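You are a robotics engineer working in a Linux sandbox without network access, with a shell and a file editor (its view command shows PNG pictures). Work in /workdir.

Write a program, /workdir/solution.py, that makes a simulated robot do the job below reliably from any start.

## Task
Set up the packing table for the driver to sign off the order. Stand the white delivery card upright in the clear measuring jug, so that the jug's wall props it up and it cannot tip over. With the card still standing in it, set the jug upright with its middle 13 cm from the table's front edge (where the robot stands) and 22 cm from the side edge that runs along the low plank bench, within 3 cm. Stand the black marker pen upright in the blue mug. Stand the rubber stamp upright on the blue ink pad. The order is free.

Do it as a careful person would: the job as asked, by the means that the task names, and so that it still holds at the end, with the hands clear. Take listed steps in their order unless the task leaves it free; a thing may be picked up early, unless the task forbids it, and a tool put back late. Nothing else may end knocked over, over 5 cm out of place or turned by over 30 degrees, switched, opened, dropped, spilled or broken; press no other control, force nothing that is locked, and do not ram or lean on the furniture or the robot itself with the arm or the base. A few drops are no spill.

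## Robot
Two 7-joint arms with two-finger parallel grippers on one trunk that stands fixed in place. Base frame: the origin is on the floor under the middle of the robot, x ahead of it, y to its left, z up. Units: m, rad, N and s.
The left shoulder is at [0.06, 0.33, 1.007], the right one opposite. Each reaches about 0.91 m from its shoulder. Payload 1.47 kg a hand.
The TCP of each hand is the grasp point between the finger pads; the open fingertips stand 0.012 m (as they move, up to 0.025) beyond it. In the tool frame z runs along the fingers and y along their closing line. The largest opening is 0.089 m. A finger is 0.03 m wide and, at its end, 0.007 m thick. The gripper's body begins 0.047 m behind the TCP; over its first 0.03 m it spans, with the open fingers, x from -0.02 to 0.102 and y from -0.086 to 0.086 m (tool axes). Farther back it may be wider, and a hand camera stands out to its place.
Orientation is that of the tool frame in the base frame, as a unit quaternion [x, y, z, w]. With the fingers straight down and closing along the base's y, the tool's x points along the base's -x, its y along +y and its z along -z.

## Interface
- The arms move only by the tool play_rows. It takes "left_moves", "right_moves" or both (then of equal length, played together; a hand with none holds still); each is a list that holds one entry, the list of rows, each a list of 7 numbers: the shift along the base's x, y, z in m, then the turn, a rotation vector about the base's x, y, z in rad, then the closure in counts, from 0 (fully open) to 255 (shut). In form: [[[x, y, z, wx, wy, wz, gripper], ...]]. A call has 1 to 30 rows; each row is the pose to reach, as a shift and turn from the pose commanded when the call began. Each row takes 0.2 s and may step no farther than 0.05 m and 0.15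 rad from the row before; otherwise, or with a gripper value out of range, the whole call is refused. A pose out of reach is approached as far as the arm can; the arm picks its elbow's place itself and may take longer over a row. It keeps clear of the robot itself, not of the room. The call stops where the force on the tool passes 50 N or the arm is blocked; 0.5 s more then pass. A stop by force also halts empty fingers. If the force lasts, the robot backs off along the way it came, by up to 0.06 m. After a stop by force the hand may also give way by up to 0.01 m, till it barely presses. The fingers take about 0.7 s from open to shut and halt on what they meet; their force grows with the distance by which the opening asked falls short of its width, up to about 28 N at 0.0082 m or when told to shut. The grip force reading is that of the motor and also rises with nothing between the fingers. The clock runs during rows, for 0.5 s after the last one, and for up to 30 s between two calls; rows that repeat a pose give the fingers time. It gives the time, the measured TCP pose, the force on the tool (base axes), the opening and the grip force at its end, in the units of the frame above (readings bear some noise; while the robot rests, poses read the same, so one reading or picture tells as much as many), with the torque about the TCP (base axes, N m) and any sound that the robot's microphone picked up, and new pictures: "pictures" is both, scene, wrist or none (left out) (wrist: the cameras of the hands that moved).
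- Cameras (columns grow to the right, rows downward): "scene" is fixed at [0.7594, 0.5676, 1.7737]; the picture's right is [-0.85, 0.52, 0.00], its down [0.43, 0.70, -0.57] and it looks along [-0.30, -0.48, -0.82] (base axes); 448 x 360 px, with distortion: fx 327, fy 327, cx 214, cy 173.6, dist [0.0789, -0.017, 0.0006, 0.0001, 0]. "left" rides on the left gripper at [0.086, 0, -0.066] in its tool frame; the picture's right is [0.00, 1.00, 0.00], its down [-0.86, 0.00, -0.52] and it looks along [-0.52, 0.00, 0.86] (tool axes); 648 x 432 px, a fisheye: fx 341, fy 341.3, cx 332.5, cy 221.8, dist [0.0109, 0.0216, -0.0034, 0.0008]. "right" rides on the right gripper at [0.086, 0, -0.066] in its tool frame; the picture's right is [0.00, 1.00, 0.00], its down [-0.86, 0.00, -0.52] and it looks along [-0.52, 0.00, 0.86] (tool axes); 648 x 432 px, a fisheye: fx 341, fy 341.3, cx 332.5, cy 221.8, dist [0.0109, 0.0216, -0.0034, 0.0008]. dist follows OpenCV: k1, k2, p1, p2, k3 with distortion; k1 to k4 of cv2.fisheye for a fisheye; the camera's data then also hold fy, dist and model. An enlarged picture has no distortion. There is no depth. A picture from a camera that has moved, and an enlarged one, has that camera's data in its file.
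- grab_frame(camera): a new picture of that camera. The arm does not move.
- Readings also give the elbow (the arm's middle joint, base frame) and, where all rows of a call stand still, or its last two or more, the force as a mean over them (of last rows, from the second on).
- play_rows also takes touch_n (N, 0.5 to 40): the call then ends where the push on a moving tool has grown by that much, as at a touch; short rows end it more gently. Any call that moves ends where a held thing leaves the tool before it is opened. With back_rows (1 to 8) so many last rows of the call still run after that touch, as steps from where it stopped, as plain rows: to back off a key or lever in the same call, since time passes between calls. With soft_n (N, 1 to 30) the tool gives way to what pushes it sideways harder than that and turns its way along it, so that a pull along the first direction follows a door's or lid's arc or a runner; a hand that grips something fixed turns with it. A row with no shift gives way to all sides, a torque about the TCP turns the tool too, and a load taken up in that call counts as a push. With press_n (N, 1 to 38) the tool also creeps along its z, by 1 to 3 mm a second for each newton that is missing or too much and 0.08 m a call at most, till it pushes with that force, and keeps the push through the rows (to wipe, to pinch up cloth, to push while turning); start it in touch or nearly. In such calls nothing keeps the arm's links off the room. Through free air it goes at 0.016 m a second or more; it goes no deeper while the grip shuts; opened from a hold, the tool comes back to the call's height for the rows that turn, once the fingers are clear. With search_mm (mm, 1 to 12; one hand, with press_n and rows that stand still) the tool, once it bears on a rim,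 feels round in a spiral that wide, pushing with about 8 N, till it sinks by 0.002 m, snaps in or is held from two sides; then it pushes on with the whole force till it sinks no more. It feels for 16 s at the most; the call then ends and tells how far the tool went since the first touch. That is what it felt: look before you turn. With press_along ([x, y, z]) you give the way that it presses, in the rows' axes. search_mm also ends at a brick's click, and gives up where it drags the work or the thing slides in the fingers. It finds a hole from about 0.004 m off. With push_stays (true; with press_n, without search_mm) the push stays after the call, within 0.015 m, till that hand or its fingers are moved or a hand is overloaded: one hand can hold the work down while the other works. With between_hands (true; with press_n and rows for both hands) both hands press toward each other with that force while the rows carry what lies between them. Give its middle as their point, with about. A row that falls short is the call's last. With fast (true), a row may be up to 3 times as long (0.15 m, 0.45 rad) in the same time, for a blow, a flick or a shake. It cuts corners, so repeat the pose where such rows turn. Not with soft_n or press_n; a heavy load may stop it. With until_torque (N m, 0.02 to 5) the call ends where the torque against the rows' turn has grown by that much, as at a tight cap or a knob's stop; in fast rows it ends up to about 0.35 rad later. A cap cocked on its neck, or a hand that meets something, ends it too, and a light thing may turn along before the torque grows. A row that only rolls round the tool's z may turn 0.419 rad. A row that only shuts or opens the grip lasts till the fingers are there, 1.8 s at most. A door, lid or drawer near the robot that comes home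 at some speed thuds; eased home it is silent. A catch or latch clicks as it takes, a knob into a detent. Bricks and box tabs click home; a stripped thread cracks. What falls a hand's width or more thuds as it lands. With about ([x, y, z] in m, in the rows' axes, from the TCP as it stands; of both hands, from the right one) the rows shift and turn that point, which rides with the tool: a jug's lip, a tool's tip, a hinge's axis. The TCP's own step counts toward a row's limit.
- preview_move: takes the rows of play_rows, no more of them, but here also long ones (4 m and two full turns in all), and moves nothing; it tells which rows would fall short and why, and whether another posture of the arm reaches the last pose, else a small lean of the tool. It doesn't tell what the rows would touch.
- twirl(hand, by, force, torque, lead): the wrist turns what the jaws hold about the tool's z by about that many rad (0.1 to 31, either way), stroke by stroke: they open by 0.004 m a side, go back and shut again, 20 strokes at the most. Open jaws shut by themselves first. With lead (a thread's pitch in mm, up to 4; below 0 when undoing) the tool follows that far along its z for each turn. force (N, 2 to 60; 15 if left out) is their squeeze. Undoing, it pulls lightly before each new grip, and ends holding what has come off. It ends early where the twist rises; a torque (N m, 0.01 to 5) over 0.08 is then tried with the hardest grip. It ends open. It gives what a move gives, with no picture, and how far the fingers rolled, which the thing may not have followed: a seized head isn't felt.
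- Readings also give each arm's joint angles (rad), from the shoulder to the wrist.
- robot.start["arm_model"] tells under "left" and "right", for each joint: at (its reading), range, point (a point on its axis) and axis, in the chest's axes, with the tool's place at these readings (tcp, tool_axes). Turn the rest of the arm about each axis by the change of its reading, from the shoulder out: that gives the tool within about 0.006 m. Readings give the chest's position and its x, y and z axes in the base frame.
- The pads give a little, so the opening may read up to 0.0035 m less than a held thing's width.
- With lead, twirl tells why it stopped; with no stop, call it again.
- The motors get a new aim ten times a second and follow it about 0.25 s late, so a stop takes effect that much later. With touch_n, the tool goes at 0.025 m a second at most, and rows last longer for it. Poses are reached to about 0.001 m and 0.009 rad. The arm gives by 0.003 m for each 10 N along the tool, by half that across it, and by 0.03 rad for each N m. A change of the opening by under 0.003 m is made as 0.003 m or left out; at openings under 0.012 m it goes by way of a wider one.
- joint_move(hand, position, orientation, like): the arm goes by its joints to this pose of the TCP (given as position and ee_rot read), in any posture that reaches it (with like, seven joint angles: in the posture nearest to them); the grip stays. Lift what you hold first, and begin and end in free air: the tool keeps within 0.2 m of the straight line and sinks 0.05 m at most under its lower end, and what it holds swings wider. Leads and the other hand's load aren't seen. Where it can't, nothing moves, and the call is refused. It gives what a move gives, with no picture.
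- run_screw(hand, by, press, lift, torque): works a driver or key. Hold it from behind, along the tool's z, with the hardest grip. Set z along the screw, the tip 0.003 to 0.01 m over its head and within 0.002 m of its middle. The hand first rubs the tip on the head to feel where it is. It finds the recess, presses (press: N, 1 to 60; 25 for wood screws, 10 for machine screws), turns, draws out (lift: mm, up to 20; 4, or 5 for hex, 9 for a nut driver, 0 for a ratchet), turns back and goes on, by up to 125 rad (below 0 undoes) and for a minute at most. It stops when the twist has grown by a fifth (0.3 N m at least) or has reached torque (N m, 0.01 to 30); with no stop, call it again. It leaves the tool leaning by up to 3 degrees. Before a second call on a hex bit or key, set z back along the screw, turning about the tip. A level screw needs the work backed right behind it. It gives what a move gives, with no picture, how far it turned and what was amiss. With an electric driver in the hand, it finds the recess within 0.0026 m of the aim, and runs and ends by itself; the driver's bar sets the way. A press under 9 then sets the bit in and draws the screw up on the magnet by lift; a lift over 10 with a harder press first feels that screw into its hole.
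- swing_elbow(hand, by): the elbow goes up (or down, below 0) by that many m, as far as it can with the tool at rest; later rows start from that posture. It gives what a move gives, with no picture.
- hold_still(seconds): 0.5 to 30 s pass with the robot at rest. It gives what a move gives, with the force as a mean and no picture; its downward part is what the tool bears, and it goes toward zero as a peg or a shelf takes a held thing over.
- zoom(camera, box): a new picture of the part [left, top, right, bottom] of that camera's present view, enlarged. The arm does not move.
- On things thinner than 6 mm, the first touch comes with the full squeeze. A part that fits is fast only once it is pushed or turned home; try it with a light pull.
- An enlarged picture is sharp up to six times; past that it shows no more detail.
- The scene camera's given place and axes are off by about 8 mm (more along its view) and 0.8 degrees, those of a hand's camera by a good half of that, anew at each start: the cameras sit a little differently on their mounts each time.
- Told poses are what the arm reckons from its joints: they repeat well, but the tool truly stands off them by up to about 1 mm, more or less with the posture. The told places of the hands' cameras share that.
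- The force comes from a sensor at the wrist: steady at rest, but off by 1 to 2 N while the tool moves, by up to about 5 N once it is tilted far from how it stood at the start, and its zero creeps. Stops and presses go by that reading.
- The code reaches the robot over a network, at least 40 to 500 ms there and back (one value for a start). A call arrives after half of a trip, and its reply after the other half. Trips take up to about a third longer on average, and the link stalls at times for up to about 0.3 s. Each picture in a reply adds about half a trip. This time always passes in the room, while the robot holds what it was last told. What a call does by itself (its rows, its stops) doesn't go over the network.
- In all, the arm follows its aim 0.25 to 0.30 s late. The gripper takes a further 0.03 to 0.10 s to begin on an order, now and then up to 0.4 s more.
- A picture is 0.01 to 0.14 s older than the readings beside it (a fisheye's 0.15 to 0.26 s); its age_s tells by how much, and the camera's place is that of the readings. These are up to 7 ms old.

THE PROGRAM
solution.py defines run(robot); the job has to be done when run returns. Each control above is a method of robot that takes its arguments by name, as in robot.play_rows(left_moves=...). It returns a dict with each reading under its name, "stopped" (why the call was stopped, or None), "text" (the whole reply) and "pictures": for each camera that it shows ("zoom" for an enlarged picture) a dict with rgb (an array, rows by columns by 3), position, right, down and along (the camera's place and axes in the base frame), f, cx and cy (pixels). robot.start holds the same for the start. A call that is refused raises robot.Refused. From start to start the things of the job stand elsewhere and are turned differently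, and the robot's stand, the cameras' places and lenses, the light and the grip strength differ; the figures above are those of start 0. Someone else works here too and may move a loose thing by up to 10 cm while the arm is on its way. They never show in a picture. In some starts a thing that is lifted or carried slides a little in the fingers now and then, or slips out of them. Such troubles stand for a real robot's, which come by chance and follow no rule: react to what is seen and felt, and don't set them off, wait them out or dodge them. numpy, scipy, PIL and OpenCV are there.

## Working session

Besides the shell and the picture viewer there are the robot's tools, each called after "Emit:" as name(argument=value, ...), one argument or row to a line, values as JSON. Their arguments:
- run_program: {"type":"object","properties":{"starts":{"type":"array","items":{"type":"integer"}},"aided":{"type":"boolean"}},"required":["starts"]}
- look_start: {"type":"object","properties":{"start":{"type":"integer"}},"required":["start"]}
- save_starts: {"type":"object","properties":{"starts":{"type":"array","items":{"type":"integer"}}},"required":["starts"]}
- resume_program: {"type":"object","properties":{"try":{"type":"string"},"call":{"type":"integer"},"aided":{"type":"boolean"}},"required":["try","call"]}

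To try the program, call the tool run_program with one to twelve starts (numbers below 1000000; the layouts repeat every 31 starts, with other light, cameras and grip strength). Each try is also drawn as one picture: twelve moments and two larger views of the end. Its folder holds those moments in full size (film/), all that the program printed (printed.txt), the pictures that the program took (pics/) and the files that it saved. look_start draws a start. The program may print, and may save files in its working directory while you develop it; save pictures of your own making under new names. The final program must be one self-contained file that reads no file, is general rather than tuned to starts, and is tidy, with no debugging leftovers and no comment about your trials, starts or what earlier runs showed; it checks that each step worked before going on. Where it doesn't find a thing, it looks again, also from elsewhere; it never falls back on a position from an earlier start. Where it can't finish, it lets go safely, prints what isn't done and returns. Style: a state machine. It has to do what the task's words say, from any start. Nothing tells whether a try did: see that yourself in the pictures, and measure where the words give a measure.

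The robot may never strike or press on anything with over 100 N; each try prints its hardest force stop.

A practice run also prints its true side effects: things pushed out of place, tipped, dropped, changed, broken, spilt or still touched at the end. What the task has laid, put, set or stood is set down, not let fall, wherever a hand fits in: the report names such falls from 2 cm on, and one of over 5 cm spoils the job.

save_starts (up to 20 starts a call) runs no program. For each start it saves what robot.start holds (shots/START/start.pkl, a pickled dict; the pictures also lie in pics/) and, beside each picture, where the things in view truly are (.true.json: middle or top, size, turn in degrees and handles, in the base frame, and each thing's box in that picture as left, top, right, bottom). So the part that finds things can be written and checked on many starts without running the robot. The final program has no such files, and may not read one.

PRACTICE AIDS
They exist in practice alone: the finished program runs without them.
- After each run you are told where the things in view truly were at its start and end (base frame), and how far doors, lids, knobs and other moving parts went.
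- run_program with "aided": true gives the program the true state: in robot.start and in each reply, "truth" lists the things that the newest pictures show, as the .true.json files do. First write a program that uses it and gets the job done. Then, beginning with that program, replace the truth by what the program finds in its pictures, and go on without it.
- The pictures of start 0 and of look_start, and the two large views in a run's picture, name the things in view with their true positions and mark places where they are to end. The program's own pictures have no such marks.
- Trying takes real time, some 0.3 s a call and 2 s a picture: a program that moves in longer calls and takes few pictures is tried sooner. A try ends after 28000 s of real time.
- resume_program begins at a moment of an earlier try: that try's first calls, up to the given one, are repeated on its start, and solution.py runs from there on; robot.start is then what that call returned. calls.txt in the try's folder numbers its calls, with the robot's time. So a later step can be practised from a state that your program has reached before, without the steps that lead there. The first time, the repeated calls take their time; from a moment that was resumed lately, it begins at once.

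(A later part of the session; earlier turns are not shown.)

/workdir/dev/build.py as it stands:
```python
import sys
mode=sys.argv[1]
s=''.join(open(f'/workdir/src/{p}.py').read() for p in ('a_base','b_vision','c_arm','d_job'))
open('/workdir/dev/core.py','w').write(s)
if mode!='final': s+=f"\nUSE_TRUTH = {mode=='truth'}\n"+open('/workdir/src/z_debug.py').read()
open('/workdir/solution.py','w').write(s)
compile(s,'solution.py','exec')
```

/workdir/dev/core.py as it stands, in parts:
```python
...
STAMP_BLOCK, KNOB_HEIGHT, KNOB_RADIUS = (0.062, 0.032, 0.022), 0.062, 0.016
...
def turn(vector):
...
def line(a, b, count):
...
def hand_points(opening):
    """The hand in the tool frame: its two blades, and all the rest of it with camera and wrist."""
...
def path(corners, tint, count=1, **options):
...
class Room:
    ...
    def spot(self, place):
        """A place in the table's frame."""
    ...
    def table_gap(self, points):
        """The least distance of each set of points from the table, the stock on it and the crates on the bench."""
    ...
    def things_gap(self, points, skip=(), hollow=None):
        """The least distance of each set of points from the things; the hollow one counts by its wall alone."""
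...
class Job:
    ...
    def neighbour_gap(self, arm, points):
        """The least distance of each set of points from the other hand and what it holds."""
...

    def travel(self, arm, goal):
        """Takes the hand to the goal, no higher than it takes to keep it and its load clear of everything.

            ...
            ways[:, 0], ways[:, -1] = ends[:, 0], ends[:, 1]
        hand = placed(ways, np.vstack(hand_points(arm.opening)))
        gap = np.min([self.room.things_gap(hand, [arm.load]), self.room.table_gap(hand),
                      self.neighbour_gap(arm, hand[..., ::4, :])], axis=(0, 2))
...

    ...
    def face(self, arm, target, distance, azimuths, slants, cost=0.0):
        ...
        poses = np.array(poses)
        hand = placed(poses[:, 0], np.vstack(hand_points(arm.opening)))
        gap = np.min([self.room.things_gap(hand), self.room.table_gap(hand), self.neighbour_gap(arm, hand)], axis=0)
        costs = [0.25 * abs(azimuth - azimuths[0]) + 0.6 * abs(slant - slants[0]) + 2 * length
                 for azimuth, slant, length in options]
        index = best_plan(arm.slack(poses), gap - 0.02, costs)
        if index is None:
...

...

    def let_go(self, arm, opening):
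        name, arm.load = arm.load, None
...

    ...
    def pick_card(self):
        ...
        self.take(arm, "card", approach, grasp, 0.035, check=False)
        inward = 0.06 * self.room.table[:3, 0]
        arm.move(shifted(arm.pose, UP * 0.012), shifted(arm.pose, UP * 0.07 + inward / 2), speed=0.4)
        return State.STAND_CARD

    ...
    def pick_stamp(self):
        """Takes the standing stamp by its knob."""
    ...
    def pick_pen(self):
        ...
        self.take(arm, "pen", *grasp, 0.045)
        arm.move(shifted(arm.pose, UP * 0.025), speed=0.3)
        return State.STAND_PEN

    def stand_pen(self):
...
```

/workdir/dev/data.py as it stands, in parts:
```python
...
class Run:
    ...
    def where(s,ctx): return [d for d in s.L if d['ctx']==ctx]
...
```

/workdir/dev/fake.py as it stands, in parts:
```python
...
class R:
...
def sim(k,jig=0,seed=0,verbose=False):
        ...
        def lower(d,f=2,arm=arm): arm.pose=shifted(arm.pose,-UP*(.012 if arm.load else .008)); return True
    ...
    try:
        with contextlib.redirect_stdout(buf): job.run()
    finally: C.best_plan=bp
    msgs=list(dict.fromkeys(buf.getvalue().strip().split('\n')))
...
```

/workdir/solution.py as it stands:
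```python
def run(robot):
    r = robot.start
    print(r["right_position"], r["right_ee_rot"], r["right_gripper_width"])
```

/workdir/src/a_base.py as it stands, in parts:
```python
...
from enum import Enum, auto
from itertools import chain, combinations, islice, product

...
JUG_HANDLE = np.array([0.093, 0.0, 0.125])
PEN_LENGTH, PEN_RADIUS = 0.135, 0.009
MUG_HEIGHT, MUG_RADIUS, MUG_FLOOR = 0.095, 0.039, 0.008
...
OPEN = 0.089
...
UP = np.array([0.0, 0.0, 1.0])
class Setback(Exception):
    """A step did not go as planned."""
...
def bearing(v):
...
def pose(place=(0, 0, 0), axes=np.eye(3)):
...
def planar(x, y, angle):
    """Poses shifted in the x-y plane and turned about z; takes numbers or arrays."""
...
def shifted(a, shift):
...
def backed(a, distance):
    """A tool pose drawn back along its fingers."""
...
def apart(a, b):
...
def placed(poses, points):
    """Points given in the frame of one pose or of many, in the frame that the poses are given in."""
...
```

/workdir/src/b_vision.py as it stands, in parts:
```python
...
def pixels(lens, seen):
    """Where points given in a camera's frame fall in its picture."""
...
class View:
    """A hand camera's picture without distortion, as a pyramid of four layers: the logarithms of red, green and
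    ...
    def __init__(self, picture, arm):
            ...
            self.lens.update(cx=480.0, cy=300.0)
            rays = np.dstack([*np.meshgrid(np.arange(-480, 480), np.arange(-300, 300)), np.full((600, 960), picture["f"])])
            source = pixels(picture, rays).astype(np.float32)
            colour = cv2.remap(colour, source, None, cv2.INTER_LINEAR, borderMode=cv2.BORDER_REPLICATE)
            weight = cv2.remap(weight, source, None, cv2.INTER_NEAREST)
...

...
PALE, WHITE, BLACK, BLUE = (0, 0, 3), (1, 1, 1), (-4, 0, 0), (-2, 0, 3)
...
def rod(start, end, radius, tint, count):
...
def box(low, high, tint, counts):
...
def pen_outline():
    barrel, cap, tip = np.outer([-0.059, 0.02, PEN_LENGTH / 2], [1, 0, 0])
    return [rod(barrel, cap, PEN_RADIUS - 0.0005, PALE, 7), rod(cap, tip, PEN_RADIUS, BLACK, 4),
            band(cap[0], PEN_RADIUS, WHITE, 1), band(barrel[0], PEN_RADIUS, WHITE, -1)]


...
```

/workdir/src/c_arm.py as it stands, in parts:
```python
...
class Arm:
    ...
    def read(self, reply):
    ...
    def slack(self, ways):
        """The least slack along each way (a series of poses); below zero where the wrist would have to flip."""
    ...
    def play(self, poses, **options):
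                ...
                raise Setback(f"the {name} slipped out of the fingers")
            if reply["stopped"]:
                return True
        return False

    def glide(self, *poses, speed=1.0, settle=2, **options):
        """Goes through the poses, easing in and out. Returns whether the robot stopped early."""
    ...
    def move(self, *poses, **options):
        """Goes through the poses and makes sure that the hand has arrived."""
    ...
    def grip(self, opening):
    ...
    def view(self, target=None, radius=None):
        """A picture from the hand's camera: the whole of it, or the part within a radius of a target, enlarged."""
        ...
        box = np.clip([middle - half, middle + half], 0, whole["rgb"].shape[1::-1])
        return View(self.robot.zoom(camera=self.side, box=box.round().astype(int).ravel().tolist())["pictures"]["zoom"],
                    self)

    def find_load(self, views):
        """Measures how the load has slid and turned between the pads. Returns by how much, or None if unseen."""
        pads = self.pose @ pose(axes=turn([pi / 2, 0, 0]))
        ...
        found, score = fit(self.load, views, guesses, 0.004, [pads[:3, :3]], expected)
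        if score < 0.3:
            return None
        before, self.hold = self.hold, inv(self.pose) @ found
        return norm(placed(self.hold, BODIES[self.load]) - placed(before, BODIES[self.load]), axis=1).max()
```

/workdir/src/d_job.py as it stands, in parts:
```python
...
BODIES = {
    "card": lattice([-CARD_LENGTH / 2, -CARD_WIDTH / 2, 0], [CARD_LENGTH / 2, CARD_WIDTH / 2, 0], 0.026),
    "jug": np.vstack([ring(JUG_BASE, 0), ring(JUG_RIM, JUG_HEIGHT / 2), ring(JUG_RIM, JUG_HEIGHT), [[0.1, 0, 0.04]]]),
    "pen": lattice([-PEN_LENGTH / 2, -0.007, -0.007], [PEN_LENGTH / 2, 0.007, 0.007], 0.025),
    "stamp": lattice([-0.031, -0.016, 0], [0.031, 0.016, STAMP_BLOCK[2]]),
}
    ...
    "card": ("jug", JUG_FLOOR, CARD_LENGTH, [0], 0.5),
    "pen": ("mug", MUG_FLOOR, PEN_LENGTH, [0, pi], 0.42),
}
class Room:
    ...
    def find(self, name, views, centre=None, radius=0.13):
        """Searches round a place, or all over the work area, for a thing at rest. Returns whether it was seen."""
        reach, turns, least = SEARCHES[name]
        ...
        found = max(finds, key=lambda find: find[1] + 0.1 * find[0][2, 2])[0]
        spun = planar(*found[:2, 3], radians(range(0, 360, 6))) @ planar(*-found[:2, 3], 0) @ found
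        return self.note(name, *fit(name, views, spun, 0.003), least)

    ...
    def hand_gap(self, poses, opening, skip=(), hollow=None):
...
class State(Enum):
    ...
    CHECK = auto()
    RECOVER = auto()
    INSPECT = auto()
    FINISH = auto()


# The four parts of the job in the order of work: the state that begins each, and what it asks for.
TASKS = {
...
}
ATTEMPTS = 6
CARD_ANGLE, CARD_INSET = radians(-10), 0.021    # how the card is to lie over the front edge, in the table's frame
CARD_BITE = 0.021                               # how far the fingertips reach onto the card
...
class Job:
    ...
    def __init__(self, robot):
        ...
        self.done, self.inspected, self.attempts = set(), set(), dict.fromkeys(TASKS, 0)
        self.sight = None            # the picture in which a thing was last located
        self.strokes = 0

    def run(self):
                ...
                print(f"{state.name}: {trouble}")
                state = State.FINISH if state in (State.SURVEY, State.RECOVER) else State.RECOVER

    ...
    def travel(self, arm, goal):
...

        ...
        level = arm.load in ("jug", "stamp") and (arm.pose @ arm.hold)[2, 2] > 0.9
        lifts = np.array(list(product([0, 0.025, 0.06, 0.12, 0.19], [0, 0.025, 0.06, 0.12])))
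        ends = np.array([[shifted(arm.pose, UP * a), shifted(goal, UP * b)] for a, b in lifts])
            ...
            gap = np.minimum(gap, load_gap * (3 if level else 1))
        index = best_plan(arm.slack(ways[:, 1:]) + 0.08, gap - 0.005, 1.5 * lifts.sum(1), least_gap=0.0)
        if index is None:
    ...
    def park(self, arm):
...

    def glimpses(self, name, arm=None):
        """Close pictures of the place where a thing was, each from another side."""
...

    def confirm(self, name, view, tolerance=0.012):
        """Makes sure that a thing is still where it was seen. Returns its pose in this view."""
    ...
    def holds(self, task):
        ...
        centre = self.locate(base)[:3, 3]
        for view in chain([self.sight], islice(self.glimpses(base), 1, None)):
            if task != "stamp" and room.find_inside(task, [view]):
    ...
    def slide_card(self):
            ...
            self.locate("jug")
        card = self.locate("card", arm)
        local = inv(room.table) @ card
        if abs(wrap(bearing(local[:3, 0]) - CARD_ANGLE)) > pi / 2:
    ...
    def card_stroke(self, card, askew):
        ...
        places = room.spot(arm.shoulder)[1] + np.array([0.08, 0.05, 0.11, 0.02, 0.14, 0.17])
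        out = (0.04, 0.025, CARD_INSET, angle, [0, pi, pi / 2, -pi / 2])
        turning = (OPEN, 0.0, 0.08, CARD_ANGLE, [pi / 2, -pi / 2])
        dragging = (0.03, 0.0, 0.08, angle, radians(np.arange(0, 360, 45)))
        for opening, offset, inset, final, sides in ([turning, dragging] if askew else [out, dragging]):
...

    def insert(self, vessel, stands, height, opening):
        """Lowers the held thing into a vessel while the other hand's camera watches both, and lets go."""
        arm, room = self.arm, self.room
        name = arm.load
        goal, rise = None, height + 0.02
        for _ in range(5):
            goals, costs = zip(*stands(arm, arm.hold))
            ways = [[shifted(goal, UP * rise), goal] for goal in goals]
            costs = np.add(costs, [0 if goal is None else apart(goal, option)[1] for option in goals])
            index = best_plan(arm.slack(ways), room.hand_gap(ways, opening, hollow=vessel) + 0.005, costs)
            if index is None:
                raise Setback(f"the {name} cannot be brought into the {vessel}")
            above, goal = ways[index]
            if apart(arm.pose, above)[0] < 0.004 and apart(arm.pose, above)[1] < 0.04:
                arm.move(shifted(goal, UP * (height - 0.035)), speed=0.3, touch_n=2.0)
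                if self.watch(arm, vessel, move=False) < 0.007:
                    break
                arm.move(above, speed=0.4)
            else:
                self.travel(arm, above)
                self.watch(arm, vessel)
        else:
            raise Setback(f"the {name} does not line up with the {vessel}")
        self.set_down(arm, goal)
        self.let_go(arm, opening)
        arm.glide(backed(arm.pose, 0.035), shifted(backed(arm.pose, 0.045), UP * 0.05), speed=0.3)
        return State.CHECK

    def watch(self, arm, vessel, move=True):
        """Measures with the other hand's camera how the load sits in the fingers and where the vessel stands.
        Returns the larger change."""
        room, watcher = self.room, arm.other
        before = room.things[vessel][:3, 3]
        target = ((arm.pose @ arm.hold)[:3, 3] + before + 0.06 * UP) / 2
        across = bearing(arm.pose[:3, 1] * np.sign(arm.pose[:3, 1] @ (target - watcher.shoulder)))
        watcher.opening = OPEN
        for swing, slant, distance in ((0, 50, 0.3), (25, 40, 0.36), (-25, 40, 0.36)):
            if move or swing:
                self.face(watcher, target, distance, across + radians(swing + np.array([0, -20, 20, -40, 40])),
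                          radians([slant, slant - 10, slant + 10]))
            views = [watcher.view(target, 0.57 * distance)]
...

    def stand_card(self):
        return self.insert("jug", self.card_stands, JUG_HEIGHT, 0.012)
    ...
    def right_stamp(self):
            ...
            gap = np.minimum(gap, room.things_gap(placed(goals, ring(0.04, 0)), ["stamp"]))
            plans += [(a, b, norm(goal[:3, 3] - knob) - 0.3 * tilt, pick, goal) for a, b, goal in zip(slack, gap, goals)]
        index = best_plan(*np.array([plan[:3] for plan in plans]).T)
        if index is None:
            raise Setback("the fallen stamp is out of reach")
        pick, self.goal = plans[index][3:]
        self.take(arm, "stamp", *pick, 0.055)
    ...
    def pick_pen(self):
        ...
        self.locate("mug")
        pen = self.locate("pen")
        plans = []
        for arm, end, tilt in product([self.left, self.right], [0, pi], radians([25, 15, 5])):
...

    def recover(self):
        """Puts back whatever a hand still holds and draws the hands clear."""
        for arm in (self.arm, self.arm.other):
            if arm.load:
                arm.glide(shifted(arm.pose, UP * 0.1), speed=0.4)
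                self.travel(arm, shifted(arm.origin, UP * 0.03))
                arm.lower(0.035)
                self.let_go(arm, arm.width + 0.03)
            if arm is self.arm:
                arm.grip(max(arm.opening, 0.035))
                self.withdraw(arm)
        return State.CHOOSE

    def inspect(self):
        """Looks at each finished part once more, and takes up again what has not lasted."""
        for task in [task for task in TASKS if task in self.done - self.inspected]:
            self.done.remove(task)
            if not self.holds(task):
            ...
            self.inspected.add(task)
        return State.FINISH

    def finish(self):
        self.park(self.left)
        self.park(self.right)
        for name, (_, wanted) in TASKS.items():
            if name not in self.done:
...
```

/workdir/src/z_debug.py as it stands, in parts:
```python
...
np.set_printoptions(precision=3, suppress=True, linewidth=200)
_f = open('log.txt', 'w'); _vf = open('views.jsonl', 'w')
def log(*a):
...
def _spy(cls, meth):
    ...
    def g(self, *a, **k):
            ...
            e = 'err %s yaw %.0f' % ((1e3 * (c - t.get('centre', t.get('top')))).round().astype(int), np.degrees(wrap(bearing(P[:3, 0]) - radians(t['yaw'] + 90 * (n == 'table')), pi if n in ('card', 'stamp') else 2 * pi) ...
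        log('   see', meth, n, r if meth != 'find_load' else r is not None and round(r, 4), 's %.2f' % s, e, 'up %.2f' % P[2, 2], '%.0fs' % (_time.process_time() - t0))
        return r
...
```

```bash
cd /workdir && cp -r src dev/src_v1 && python3 - <<'E'
import re
def sub(f, pairs):
    s=open(f).read()
    for a,b in pairs:
        assert s.count(a)==1,(f,a,s.count(a))
        s=s.replace(a,b)
    open(f,'w').write(s)
sub('src/a_base.py',[
("from itertools import chain, combinations, islice, product","from itertools import combinations, product"),
("PEN_LENGTH, PEN_RADIUS = 0.135, 0.009","PEN_LENGTH, PEN_RADIUS, PEN_BARREL = 0.135, 0.009, (-0.059, 0.02)"),
])
sub('src/b_vision.py',[
("np.outer([-0.059, 0.02, PEN_LENGTH / 2], [1, 0, 0])","np.outer([*PEN_BARREL, PEN_LENGTH / 2], [1, 0, 0])"),
("rod(cap, tip, PEN_RADIUS, BLACK, 4)","rod(cap, tip, PEN_RADIUS, BLACK, 7)"),
("""            rays = np.dstack([*np.meshgrid(np.arange(-480, 480), np.arange(-300, 300)), np.full((600, 960), picture["f"])])
            source = pixels(picture, rays).astype(np.float32)
""","""            x, y = np.meshgrid(np.arange(-480, 480), np.arange(-300, 300))
            source = pixels(picture, np.dstack([x, y, np.full(x.shape, picture["f"])])).astype(np.float32)
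"""),
])
sub('src/c_arm.py',[
("""            if reply["stopped"]:
""","""            if reply["stopped"] or (poses and apart(self.pose, goal)[0] > 0.008):
"""),
("""        return View(self.robot.zoom(camera=self.side, box=box.round().astype(int).ravel().tolist())["pictures"]["zoom"],
                    self)
""","""        reply = self.robot.zoom(camera=self.side, box=box.round().astype(int).ravel().tolist())
        return View(reply["pictures"]["zoom"], self)
"""),
("Returns by how much, or None if unseen.","Returns whether it was seen."),
("""        if score < 0.3:
            return None
        before, self.hold = self.hold, inv(self.pose) @ found
        return norm(placed(self.hold, BODIES[self.load]) - placed(before, BODIES[self.load]), axis=1).max()
""","""        if score > 0.3:
            self.hold = inv(self.pose) @ found
        return score > 0.3
"""),
])
s=open('src/d_job.py').read()
def between(a,b):
    i=s.index(a); return s[i:s.index(b,i)]
sub('src/d_job.py',[
("""        spun = planar(*found[:2, 3], radians(range(0, 360, 6))) @ planar(*-found[:2, 3], 0) @ found
""","""        pivot = placed(found, [np.mean(PEN_BARREL) if name == "pen" else 0, 0, 0])[:2]
        spun = planar(*pivot, radians(range(0, 360, 6))) @ planar(*-pivot, 0) @ found
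"""),
('''    "pen": ("mug", MUG_FLOOR, PEN_LENGTH, [0, pi], 0.42),''','''    "pen": ("mug", MUG_FLOOR, PEN_LENGTH, [0, pi], 0.5),'''),
("""    RECOVER = auto()
    INSPECT = auto()
    FINISH = auto()
""","""    RECOVER = auto()
    RELEASE = auto()
    INSPECT = auto()
    RETIRE = auto()
    REPORT = auto()
"""),
("""ATTEMPTS = 6
""","""# Where a setback leads from the states that do not hand over to RECOVER.
FALLBACKS = {State.SURVEY: State.RETIRE, State.RECOVER: State.RELEASE, State.RELEASE: State.CHOOSE,
             State.RETIRE: State.REPORT}
ATTEMPTS = 6
"""),
("""        self.sight = None            # the picture in which a thing was last located
""",""),
("State.FINISH if state in (State.SURVEY, State.RECOVER) else State.RECOVER","FALLBACKS.get(state, State.RECOVER)"),
("[0, 0.025, 0.06, 0.12, 0.19], [0, 0.025, 0.06, 0.12]","[0, 0.025, 0.05, 0.08, 0.12, 0.165], [0, 0.025, 0.06, 0.12]"),
("""        index = best_plan(arm.slack(ways[:, 1:]) + 0.08, gap""","""        slack = np.where(lifts[:, 0] > 0, arm.slack(ways), arm.slack(ways[:, 1:]))
        index = best_plan(slack + 0.08, gap"""),
(between("    def glimpses(","    def confirm("),'''    def glimpses(self, name, arm=None, slant=0.0):
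        """Close pictures of the place where a thing was, each from another side."""
        target = placed(self.room.things[name], [0, 0, 0.06 if name in ("jug", "mug") else 0])
        arm = arm or self.nearest_arm(name)
        self.work_with(arm)
        arm.opening = OPEN
        for swing, extra, distance in ((0, 0, 0.28), (0.8, 0.2, 0.34), (-0.8, 0.2, 0.34)):
            self.look_down(arm, target, distance, swing, slant + extra)
            yield arm.view(target, 0.5 * distance)

    def seek(self, name, arm=None):
        """Looks for a thing where it was, then from other sides, then all over the work area. Returns whether it
        was seen."""
        room = self.room
        for swing in (0.0, 0.4, None):
            if name in room.things:
                centre = room.things[name][:3, 3]
                if any(room.find(name, [view], centre) for view in self.glimpses(name, arm)):
                    return True
                del room.things[name]
            if swing is not None:
                room.find(name, self.sweep(swing))
        return False

    def locate(self, name, arm=None):
        if not self.seek(name, arm):
            raise Setback(f"the {name} is not to be seen")
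        return self.room.things[name]

'''),
("for view in chain([self.sight], islice(self.glimpses(base), 1, None)):","for view in self.glimpses(base, slant=0.55):"),
("""        card = self.locate("card", arm)
        local""","""        if not self.seek("card", arm):
            return State.CHECK       # it may have slipped into the jug
        card = room.things["card"]
        local"""),
("out = (0.04, 0.025, CARD_INSET","out = (0.0, 0.022, CARD_INSET"),
("dragging = (0.03, 0.0, 0.08","dragging = (0.0, 0.0, 0.08"),
(between("    def insert(","    def stand_card("),'''    def insert(self, vessel, stands, height, opening):
        """Lowers the held thing into a vessel while the other hand's camera watches both, and lets go."""
        arm, room = self.arm, self.room
        name = arm.load

        def plan(before=None):
            goals, costs = zip(*stands(arm, arm.hold))
            ways = [[shifted(goal, UP * (height + 0.02)), goal] for goal in goals]
            costs = np.add(costs, [0 if before is None else apart(before, goal)[1] for goal in goals])
            index = best_plan(arm.slack(ways), room.hand_gap(ways, opening, hollow=vessel) + 0.005, costs)
            if index is None:
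                raise Setback(f"the {name} cannot be brought into the {vessel}")
            return ways[index]

        above, goal = plan()
        for _ in range(5):
            self.travel(arm, above)
            error = self.watch(arm, vessel)
            above, goal = plan(goal)
            if error > 0.015:
                continue
            self.travel(arm, above)
            blocked = arm.glide(shifted(goal, UP * (height - 0.03)), speed=0.3, touch_n=2.0)
            if not blocked and self.watch(arm, vessel, move=False) < 0.01:
                break
            arm.move(above, speed=0.4)
        else:
            raise Setback(f"the {name} does not line up with the {vessel}")
        self.set_down(arm, goal)
        self.let_go(arm, opening)
        arm.glide(backed(arm.pose, 0.035), shifted(backed(arm.pose, 0.045), UP * 0.05), speed=0.3)
        return State.CHECK

    def watch(self, arm, vessel, move=True):
        """Measures with the other hand's camera how the load sits in the fingers and where the vessel stands.
        Returns how far the load is off sideways from where it was taken to be over the vessel."""
        room, watcher = self.room, arm.other
        load, base = (arm.pose @ arm.hold)[:3, 3], room.things[vessel][:3, 3]
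        target = (load + base + 0.06 * UP) / 2
        across = bearing(arm.pose[:3, 1] * np.sign(arm.pose[:3, 1] @ (target - watcher.shoulder)))
        watcher.opening = OPEN
        for swing, slant, distance in ((0, 50, 0.3), (25, 40, 0.36), (-25, 40, 0.36)):
            if move or swing:
                self.face(watcher, target, distance, across + radians(swing + np.array([0, -20, 20, -40, 40])),
                          radians([slant, slant - 10, slant + 10]))
            views = [watcher.view(target, 0.57 * distance)]
            if arm.find_load(views) and room.find(vessel, views, base):
                return norm((arm.pose @ arm.hold - room.things[vessel])[:2, 3] - (load - base)[:2])
        raise Setback(f"the {arm.load} or the {vessel} is not to be seen")

'''),
("""            plans += [(a, b, norm(goal[:3, 3] - knob) - 0.3 * tilt, pick, goal) for a, b, goal in zip(slack, gap, goals)]
""","""            costs = norm(goals[:, :3, 3] - knob, axis=1) - 0.3 * tilt
            plans += [(*plan, pick) for plan in zip(slack, gap, costs, goals)]
"""),
("pick, self.goal = plans[index][3:]","self.goal, pick = plans[index][3:]"),
("""        pen = self.locate("pen")
        plans""","""        if not self.seek("pen"):
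            return State.CHECK       # it may have slipped into the mug
        pen = room.things["pen"]
        plans"""),
(between("    def recover(","    def inspect("),'''    def recover(self):
        """Puts back whatever the working hand still holds and draws the hand clear."""
        if self.arm.load:
            self.travel(self.arm, shifted(self.arm.origin, UP * 0.03))
        return State.RELEASE

    def release(self):
        """Sets a load down right under the hand, by touch, opens the fingers and draws them back."""
        arm = self.arm
        if arm.load:
            arm.lower(arm.pose[2, 3] - self.room.table[2, 3] + 0.005)
            self.let_go(arm, arm.width + 0.03)
        arm.grip(max(arm.opening, 0.035))
        self.withdraw(arm)
        return State.CHOOSE

'''),
("""        return State.FINISH

    def finish(self):
        self.park(self.left)
        self.park(self.right)
""","""        return State.RETIRE

    def retire(self):
        self.park(self.arm)
        self.park(self.arm.other)
        return State.REPORT

    def report(self):
"""),
('"""Puts back whatever the working hand still holds and draws the hand clear."""','"""After a setback, takes whatever the working hand still holds back to where it came from."""'),
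])
s=open('src/z_debug.py').read()
s=s.replace("r if meth != 'find_load' else r is not None and round(r, 4)","r")
s=s.replace("    job.run()\n","""    if NEGATIVES:
        sv = job.survey
        def survey():
            st = sv()
            for t in ('card', 'pen'): log('NEG', t, job.holds(t))
            for t in ('card', 'pen'): job.room.things.pop(t, 0) if job.room.things.get(t, np.eye(4))[2, 3] > .86 else 0
            return st
        job.survey = survey
    job.run()
""").replace("_f = open('log.txt'","NEGATIVES = True\n_f = open('log.txt'")
open('src/z_debug.py','w').write(s)
E
python3 dev/build.py debug && export OMP_NUM_THREADS=1 && python3 dev/t_pen.py && cat dev/fake.py | head -70
```

```text
120 0.84/0.73 e4 |
136 0.84/0.72 e4 |
['0.64', '0.41', '0.75', '0.21', '0.18', '0.99']
['1.00', '1.00', '0.31', '0.09', '0.56', '0.98']
2 0.96/0.73 e1 |7 0.96/0.73 e2 |8 0.95/0.72 e1 |9 0.93/0.69 e1 |10 0.94/0.70 e3 |11 0.92/0.69 e3 |12 0.93/0.71 e2 |3 0.92/0.71 e3 |3 0.91/0.71 e2 |9 0.93/0.69 e2 |9 0.93/0.70 e2 |14 0.97/0.68 e1 |
"""kinematic stand-in: checks planners on the saved layouts, optionally with random displacement"""
import sys,json,pickle,time,io,contextlib
sys.path.insert(0,'/workdir/dev')
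import core as C
from core import *
N={'delivery card':'card','measuring jug':'jug','marker pen':'pen','mug':'mug','rubber stamp':'stamp','ink pad':'pad','packing table front':'table'}
def truth_pose(T,n):
    t=T[n]; c=np.array(t.get('centre',t.get('top'))); y=radians(t['yaw'])
    if n=='table': return pose(c-[.135,.75,0])
    c=c-dict(jug=.015,mug=.019).get(n,0)*heading(y)
    if n in('jug','mug','stamp'): c[2]=t['foot_top_z'][0]
    return pose(c,turn(UP*y))
def load(k):
    st=pickle.load(open(f'/workdir/shots/{k}/start.pkl','rb')); T={}
    import glob
    for f in glob.glob(f'/workdir/shots/{k}/**/*.true.json',recursive=True):
        d=json.load(open(f)); d=d if isinstance(d,list) else d.get('things',d.get('truth'))
        for t in d:
            n=N.get(t['name'])
            if n and not(n=='pad' and 'centre' in t): T[n]=t
    return st,{n:truth_pose(T,n) for n in T}
import os; LIE=int(os.environ.get('LIE',0))
class R:
    class Refused(Exception): pass
def sim(k,jig=0,seed=0,verbose=False):
    st,W=load(k); rb=R(); rb.start=st; job=Job(rb); out=[]; rng=np.random.default_rng(seed*100+k)
    room=Room(); room.table=W['table']
    if jig:
        for n in PRISMS:
            if rng.random()<.6: continue
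            for _ in range(50):
                a=rng.uniform(0,2*pi); P=shifted(W[n],jig*heading(a)); room.things={m:W[m] for m in PRISMS if m!=n}
                pts=np.vstack([np.array([*e,0])+ring(r,0) for s,t,r,h in PRISMS[n] for e in (s,t)]); pts=placed(P,pts); pts[:,2]=.821
                sp=room.spot(pts)
                if room.things_gap(pts[None])[0]>-.013+.02*0 and min(room.things_gap(np.array([pts]))[0],1)>0.0 and sp[:,0].min()>0.005 and sp[:,0].max()<.3: W[n]=P; break
    for arm in(job.left,job.right):
        def play(poses,arm=arm,**o):
            poses=list(poses); arm.pose=poses[-1]
            if arm.opening==0 and not arm.load: arm.width=np.mean(GRIP_WIDTHS[job.task])
            elif arm.opening: arm.width=arm.opening
            if o.get('press_n'): arm.pressed=True
            return False
        def lower(d,f=2,arm=arm): arm.pose=shifted(arm.pose,-UP*(.012 if arm.load else .008)); return True
        arm.play,arm.lower,arm.view=play,lower,(lambda *a,**k:None); arm.pressed=False
    def cur(n):
        if job.right.pressed: job.right.pressed=False; W['card']=job.room.things['card']
        return W[n]
    lg=job.let_go
    def let_go(arm,o):
        n=arm.load; lg(arm,o); old=W[n]; W[n]=job.room.things[n]
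        if n=='jug' and 'card' in job.done: W['card']=W[n]@inv(old)@W['card']
    job.let_go=let_go
    rm=job.room; C.View=lambda *a:None; C.calibrate=lambda *a:None
    def ft(v): rm.table=W['table'].copy(); return True
    def fd(n,*a): rm.things[n]=cur(n); return True
    rm.find_table=ft; rm.find=rm.find_inside=fd; rm.find_near=lambda *a:True
    for arm in(job.left,job.right): arm.find_load=lambda v:0.0
    if LIE:
        a=rng.uniform(0,2*pi); W['stamp']=planar(*W['stamp'][:2,3],a)@pose(UP*.82)@RESTS['stamp'][LIE]
    bp=C.best_plan
    def best(slack,gap,cost,*a,**kw):
        i=bp(slack,gap,cost,*a,**kw); c=sys._getframe(1).f_code.co_name
        if i is None: out.append('%s:NONE(%.2f,%.3f)'%(c,slack.max(),np.where(slack>.1,gap,-1).max()))
        elif verbose or gap[i]<.0055 and c not in('travel',) or slack[i]<.2: out.append('%s(%.2f,%.3f)'%(c,slack[i],gap[i]))
        return i
    C.best_plan=best; buf=io.StringIO()
    try:
        with contextlib.redirect_stdout(buf): job.run()
    finally: C.best_plan=bp
    msgs=list(dict.fromkeys(buf.getvalue().strip().split('\n')))
```

```bash
cd /workdir && export OMP_NUM_THREADS=1 && python3 - <<'E'
s=open('dev/fake.py').read()
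s=s.replace("arm.find_load=lambda v:0.0","arm.find_load=lambda v:True")
s=s.replace("            poses=list(poses); arm.pose=poses[-1]\n","""            poses=list(poses); arm.pose=poses[-1]
            if arm.load in('card','pen'):
                for p in poses: PATH.setdefault(arm.load,[]).append(room.spot((p@arm.hold)[:3,3]))
""")
s=s.replace("class R:\n","PATH={}\nclass R:\n",1)
s=s.replace("    msgs=list(","""    if os.environ.get('PATHS'):
        for n,p in PATH.items():
            p=np.array(p); hi=p[p[:,2]>.05]; out.append('%s x0 %.2f minx %.2f minx_high %.2f maxx %.2f maxz %.2f n%d'%(n,p[0,0],p[:,0].min(),hi[:,0].min(),p[:,0].max(),p[:,2].max(),len(p)))
    PATH.clear()
    msgs=list(""")
open('dev/fake.py','w').write(s)
E
tail -8 dev/fake.py; (PATHS=1 python3 dev/fake.py 0 0 0 1 2 3 4 5 6 7 8 9 10 11 12 13 14 15 > /tmp/a & PATHS=1 python3 dev/fake.py 0 0 16 17 18 19 20 21 22 23 24 25 26 27 28 29 30 > /tmp/b; wait); cat /tmp/a /tmp/b | cut -c1-220
```

```text
        for n,p in PATH.items():
            p=np.array(p); hi=p[p[:,2]>.05]; out.append('%s x0 %.2f minx %.2f minx_high %.2f maxx %.2f maxz %.2f n%d'%(n,p[0,0],p[:,0].min(),hi[:,0].min(),p[:,0].max(),p[:,2].max(),len(p)))
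    PATH.clear()
    msgs=list(dict.fromkeys(buf.getvalue().strip().split('\n')))
    print(k,len(job.done),' '.join(dict.fromkeys(out)),'|',' ; '.join(msgs),flush=True)
if __name__=='__main__':
    jig=float(sys.argv[1]); seed=int(sys.argv[2])
    for k in (map(int,sys.argv[3:]) if len(sys.argv)>3 else range(31)): sim(k,jig,seed)
0 4 card x0 0.02 minx 0.02 minx_high 0.04 maxx 0.13 maxz 0.35 n99 pen x0 0.05 minx 0.05 minx_high 0.05 maxx 0.19 maxz 0.24 n58 | 
1 4 card x0 0.02 minx 0.02 minx_high 0.04 maxx 0.16 maxz 0.29 n100 pen x0 0.04 minx 0.04 minx_high 0.04 maxx 0.17 maxz 0.24 n59 | 
2 4 card x0 0.02 minx 0.02 minx_high 0.04 maxx 0.13 maxz 0.29 n97 pen x0 0.05 minx 0.04 minx_high 0.04 maxx 0.16 maxz 0.24 n63 | 
3 4 card x0 0.02 minx 0.02 minx_high 0.04 maxx 0.16 maxz 0.29 n99 pen x0 0.15 minx 0.14 minx_high 0.14 maxx 0.16 maxz 0.21 n71 | 
4 4 card x0 0.02 minx 0.02 minx_high 0.04 maxx 0.17 maxz 0.29 n99 pen x0 0.03 minx 0.03 minx_high 0.03 maxx 0.18 maxz 0.25 n75 | 
5 4 card x0 0.02 minx 0.02 minx_high 0.04 maxx 0.15 maxz 0.35 n96 pen x0 0.04 minx 0.03 minx_high 0.03 maxx 0.13 maxz 0.24 n57 | 
6 4 card x0 0.02 minx 0.02 minx_high 0.04 maxx 0.16 maxz 0.29 n100 pen x0 0.03 minx 0.03 minx_high 0.03 maxx 0.15 maxz 0.24 n60 | 
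7 4 card x0 0.02 minx 0.02 minx_high 0.04 maxx 0.14 maxz 0.29 n99 pen x0 0.11 minx 0.11 minx_high 0.11 maxx 0.18 maxz 0.25 n72 | 
8 4 travel(0.19,0.025) card x0 0.02 minx 0.02 minx_high 0.04 maxx 0.17 maxz 0.29 n98 pen x0 0.03 minx 0.03 minx_high 0.03 maxx 0.16 maxz 0.31 n61 | 
9 4 travel(0.13,0.033) card x0 0.02 minx 0.02 minx_high 0.04 maxx 0.14 maxz 0.29 n96 pen x0 0.04 minx 0.04 minx_high 0.04 maxx 0.18 maxz 0.24 n57 | 
10 4 card x0 0.02 minx 0.02 minx_high 0.04 maxx 0.17 maxz 0.35 n97 pen x0 0.04 minx 0.04 minx_high 0.04 maxx 0.16 maxz 0.24 n58 | 
11 4 card x0 0.02 minx 0.02 minx_high 0.04 maxx 0.16 maxz 0.26 n96 pen x0 0.04 minx 0.04 minx_high 0.04 maxx 0.20 maxz 0.21 n69 | 
12 4 card x0 0.02 minx 0.02 minx_high 0.04 maxx 0.18 maxz 0.29 n98 pen x0 0.02 minx 0.02 minx_high 0.02 maxx 0.16 maxz 0.24 n59 | 
13 4 pick_pen(0.13,0.006) card x0 0.02 minx 0.02 minx_high 0.04 maxx 0.14 maxz 0.26 n98 pen x0 0.02 minx 0.02 minx_high 0.02 maxx 0.06 maxz 0.25 n57 | 
14 4 card x0 0.02 minx 0.02 minx_high 0.04 maxx 0.15 maxz 0.35 n98 pen x0 0.05 minx 0.03 minx_high 0.03 maxx 0.13 maxz 0.21 n61 | 
15 4 card x0 0.02 minx 0.02 minx_high 0.04 maxx 0.15 maxz 0.29 n100 pen x0 0.04 minx 0.04 minx_high 0.04 maxx 0.16 maxz 0.24 n57 | 
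16 4 card x0 0.02 minx 0.02 minx_high 0.04 maxx 0.16 maxz 0.29 n100 pen x0 0.04 minx 0.04 minx_high 0.04 maxx 0.18 maxz 0.31 n59 | 
17 4 card x0 0.02 minx 0.02 minx_high 0.04 maxx 0.16 maxz 0.35 n97 pen x0 0.05 minx 0.05 minx_high 0.05 maxx 0.19 maxz 0.24 n58 | 
18 4 card x0 0.02 minx 0.02 minx_high 0.04 maxx 0.13 maxz 0.29 n97 pen x0 0.09 minx 0.09 minx_high 0.09 maxx 0.18 maxz 0.25 n72 | 
19 4 card x0 0.02 minx 0.02 minx_high 0.04 maxx 0.19 maxz 0.29 n98 pen x0 0.09 minx 0.09 minx_high 0.09 maxx 0.18 maxz 0.25 n68 | 
20 4 travel(0.19,0.028) card x0 0.02 minx 0.02 minx_high 0.04 maxx 0.16 maxz 0.29 n98 pen x0 0.18 minx 0.18 minx_high 0.18 maxx 0.22 maxz 0.25 n75 | 
21 4 card x0 0.02 minx 0.02 minx_high 0.04 maxx 0.14 maxz 0.26 n95 pen x0 0.02 minx 0.02 minx_high 0.02 maxx 0.18 maxz 0.25 n71 | 
22 4 card x0 0.02 minx 0.02 minx_high 0.04 maxx 0.15 maxz 0.26 n101 pen x0 0.02 minx 0.02 minx_high 0.02 maxx 0.14 maxz 0.22 n73 | 
23 4 card x0 0.02 minx 0.02 minx_high 0.04 maxx 0.13 maxz 0.29 n100 pen x0 0.07 minx 0.07 minx_high 0.07 maxx 0.20 maxz 0.31 n60 | 
24 4 card x0 0.02 minx 0.02 minx_high 0.04 maxx 0.14 maxz 0.29 n99 pen x0 0.05 minx 0.04 minx_high 0.04 maxx 0.10 maxz 0.22 n60 | 
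25 4 card x0 0.02 minx 0.02 minx_high 0.04 maxx 0.14 maxz 0.29 n99 pen x0 0.03 minx 0.03 minx_high 0.03 maxx 0.18 maxz 0.22 n70 | 
26 4 travel(0.16,0.026) card x0 0.02 minx 0.02 minx_high 0.04 maxx 0.17 maxz 0.29 n98 pen x0 0.06 minx 0.05 minx_high 0.05 maxx 0.15 maxz 0.24 n58 | 
27 4 travel(0.14,0.029) card x0 0.02 minx 0.02 minx_high 0.04 maxx 0.14 maxz 0.29 n99 pen x0 0.01 minx 0.01 minx_high 0.01 maxx 0.16 maxz 0.22 n71 | 
28 4 card x0 0.02 minx 0.02 minx_high 0.04 maxx 0.15 maxz 0.35 n97 pen x0 0.03 minx 0.03 minx_high 0.03 maxx 0.21 maxz 0.24 n63 | 
29 4 card x0 0.02 minx 0.02 minx_high 0.04 maxx 0.11 maxz 0.29 n97 pen x0 0.02 minx 0.02 minx_high 0.02 maxx 0.21 maxz 0.24 n57 | 
30 4 card x0 0.02 minx 0.02 minx_high 0.04 maxx 0.16 maxz 0.29 n98 pen x0 0.02 minx 0.02 minx_high 0.02 maxx 0.15 maxz 0.21 n72 | 
```

```bash
cd /workdir && export OMP_NUM_THREADS=1 && cat > dev/ed.py <<'E'
def sub(f, pairs):
    f='/workdir/src/'+f+'.py'; s=open(f).read()
    for a,b in pairs:
        assert s.count(a)==1,(f,a,s.count(a))
        s=s.replace(a,b)
    open(f,'w').write(s)
def between(f,a,b):
    s=open('/workdir/src/'+f+'.py').read(); i=s.index(a); return s[i:s.index(b,i)]
E
python3 - <<'E'
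import sys; sys.path.insert(0,'dev')
from ed import *
sub('d_job',[
('''    def travel(self, arm, goal):''','''    def clearance(self, arm, ways, load_weight=1):
        """The least distance of the hand and its load from everything else along each way."""
        room = self.room
        hand = placed(ways, np.vstack(hand_points(arm.opening)))
        gaps = [room.things_gap(hand), room.table_gap(hand), self.neighbour_gap(arm, hand[..., ::4, :])]
        if arm.load:
            load = placed(ways @ arm.hold, BODIES[arm.load])
            gaps += [load_weight * room.things_gap(load), load_weight * room.table_gap(load)]
        return np.min(gaps, axis=(0, 2))

    def travel(self, arm, goal):'''),
(between('d_job',"        hand = placed(ways, np.vstack(hand_points(arm.opening)))\n        gap = np.min([self.room.things_gap(hand, [arm.load])","        slack = np.where"),
"        gap = self.clearance(arm, ways, 3 if level else 1)\n"),
(between('d_job',"        hand = placed(poses[:, 0], np.vstack","        costs = [0.25"),""),
("index = best_plan(arm.slack(poses), gap - 0.02, costs)","index = best_plan(arm.slack(poses), self.clearance(arm, poses) - 0.02, costs)"),
('''    def let_go(self, arm, opening):''','''    def bring_in(self, arm):
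        """Brings the load in from the table's edge, as far as there is room, before it is raised any higher."""
        inset = self.room.spot((arm.pose @ arm.hold)[:3, 3])[0]
        shifts = np.linspace(0, max(0, 0.12 - inset), 6)
        ways = np.array([line(arm.pose, shifted(arm.pose, shift * self.room.table[:3, 0]), 5) for shift in shifts])
        index = best_plan(arm.slack(ways), self.clearance(arm, ways[:, 1:]), -8 * shifts, 0.01)
        if index:
            arm.move(ways[index, -1], speed=0.5)

    def let_go(self, arm, opening):'''),
('''        inward = 0.06 * self.room.table[:3, 0]
        arm.move(shifted(arm.pose, UP * 0.012), shifted(arm.pose, UP * 0.07 + inward / 2), speed=0.4)
''','''        inward = 0.03 * self.room.table[:3, 0]
        arm.move(shifted(arm.pose, UP * 0.012), shifted(arm.pose, UP * 0.07 + inward), speed=0.4)
        self.bring_in(arm)
'''),
('''        arm.move(shifted(arm.pose, UP * 0.025), speed=0.3)
''','''        arm.move(shifted(arm.pose, UP * 0.025), speed=0.3)
        self.bring_in(arm)
'''),
])
E
python3 dev/build.py debug; (PATHS=1 python3 dev/fake.py 0 0 0 1 2 3 4 5 6 7 8 9 10 11 12 13 14 15 > /tmp/a & PATHS=1 python3 dev/fake.py 0 0 16 17 18 19 20 21 22 23 24 25 26 27 28 29 30 > /tmp/b; wait); cat /tmp/a /tmp/b | sed -E 's/x0 [0-9.]+ minx [0-9.]+ minx_high//g; s/maxx [0-9.]+ maxz//g; s/ n[0-9]+//g' | tr '\n' ' '
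```

```text
0 4 card  0.04  0.35 pen  0.11  0.24 |  1 4 card  0.04  0.29 pen  0.11  0.25 |  2 4 card  0.04  0.29 pen  0.05  0.31 |  3 4 card  0.04  0.29 pen  0.14  0.21 |  4 4 card  0.04  0.29 pen  0.05  0.22 |  5 4 card  0.04  0.29 pen  0.04  0.24 |  6 4 card  0.04  0.29 pen  0.06  0.24 |  7 4 card  0.04  0.29 pen  0.12  0.25 |  8 4 travel(0.19,0.030) card  0.04  0.29 pen  0.04  0.31 |  9 4 card  0.04  0.26 pen  0.10  0.24 |  10 4 card  0.04  0.29 pen  0.06  0.24 |  11 4 card  0.04  0.26 pen  0.04  0.21 |  12 4 card  0.04  0.29 pen  0.04  0.24 |  13 4 pick_pen(0.13,0.006) card  0.04  0.26 pen  0.02  0.25 |  14 4 card  0.04  0.29 pen  0.03  0.21 |  15 4 card  0.04  0.29 pen  0.06  0.24 |  16 4 card  0.04  0.29 pen  0.06  0.31 |  17 4 card  0.04  0.35 pen  0.12  0.31 |  18 4 card  0.04  0.26 pen  0.12  0.25 |  19 4 card  0.04  0.29 pen  0.09  0.25 |  20 4 card  0.04  0.26 pen  0.18  0.25 |  21 4 card  0.04  0.26 pen  0.06  0.21 |  22 4 card  0.04  0.27 pen  0.04  0.22 |  23 4 card  0.04  0.29 pen  0.10  0.21 |  24 4 card  0.04  0.29 pen  0.07  0.25 |  25 4 card  0.04  0.29 pen  0.06  0.22 |  26 4 travel(0.16,0.031) card  0.04  0.29 pen  0.07  0.21 |  27 4 card  0.04  0.26 pen  0.08  0.22 |  28 4 card  0.04  0.29 pen  0.06  0.21 |  29 4 card  0.04  0.29 pen  0.12  0.24 |  30 4 card  0.04  0.29 pen  0.11  0.22 |  
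```

```bash
cd /workdir && python3 - <<'E'
import sys; sys.path.insert(0,'dev')
from ed import *
sub('z_debug',[
("            return st\n","""            if TIP:
                job.task = 'stamp'; job.pick_stamp(); a = job.arm; a.glide(shifted(a.pose, UP * .035))
                S = a.pose @ a.hold; knob = placed(S, KNOB_HEIGHT * UP); ax = S[:3, 0 if TIP == 1 else 1]
                opts = [pose(knob, turn(ax * s)) @ pose(-knob) @ a.pose for s in (.8, -.8)]
                a.glide(opts[int(np.argmax(a.slack([[o] for o in opts])))]); a.load = None; a.grip(.06); a.grip(.06)
                a.glide(backed(a.pose, .07)); log('TIPPED', rb.T['stamp'])
                for t in ('card', 'jug', 'pen'): job.attempts[t] = 99
            return st
"""),
("NEGATIVES = True\n","NEGATIVES, TIP = True, 1\n"),
])
E
python3 dev/build.py debug
```

```text
(no output)
```

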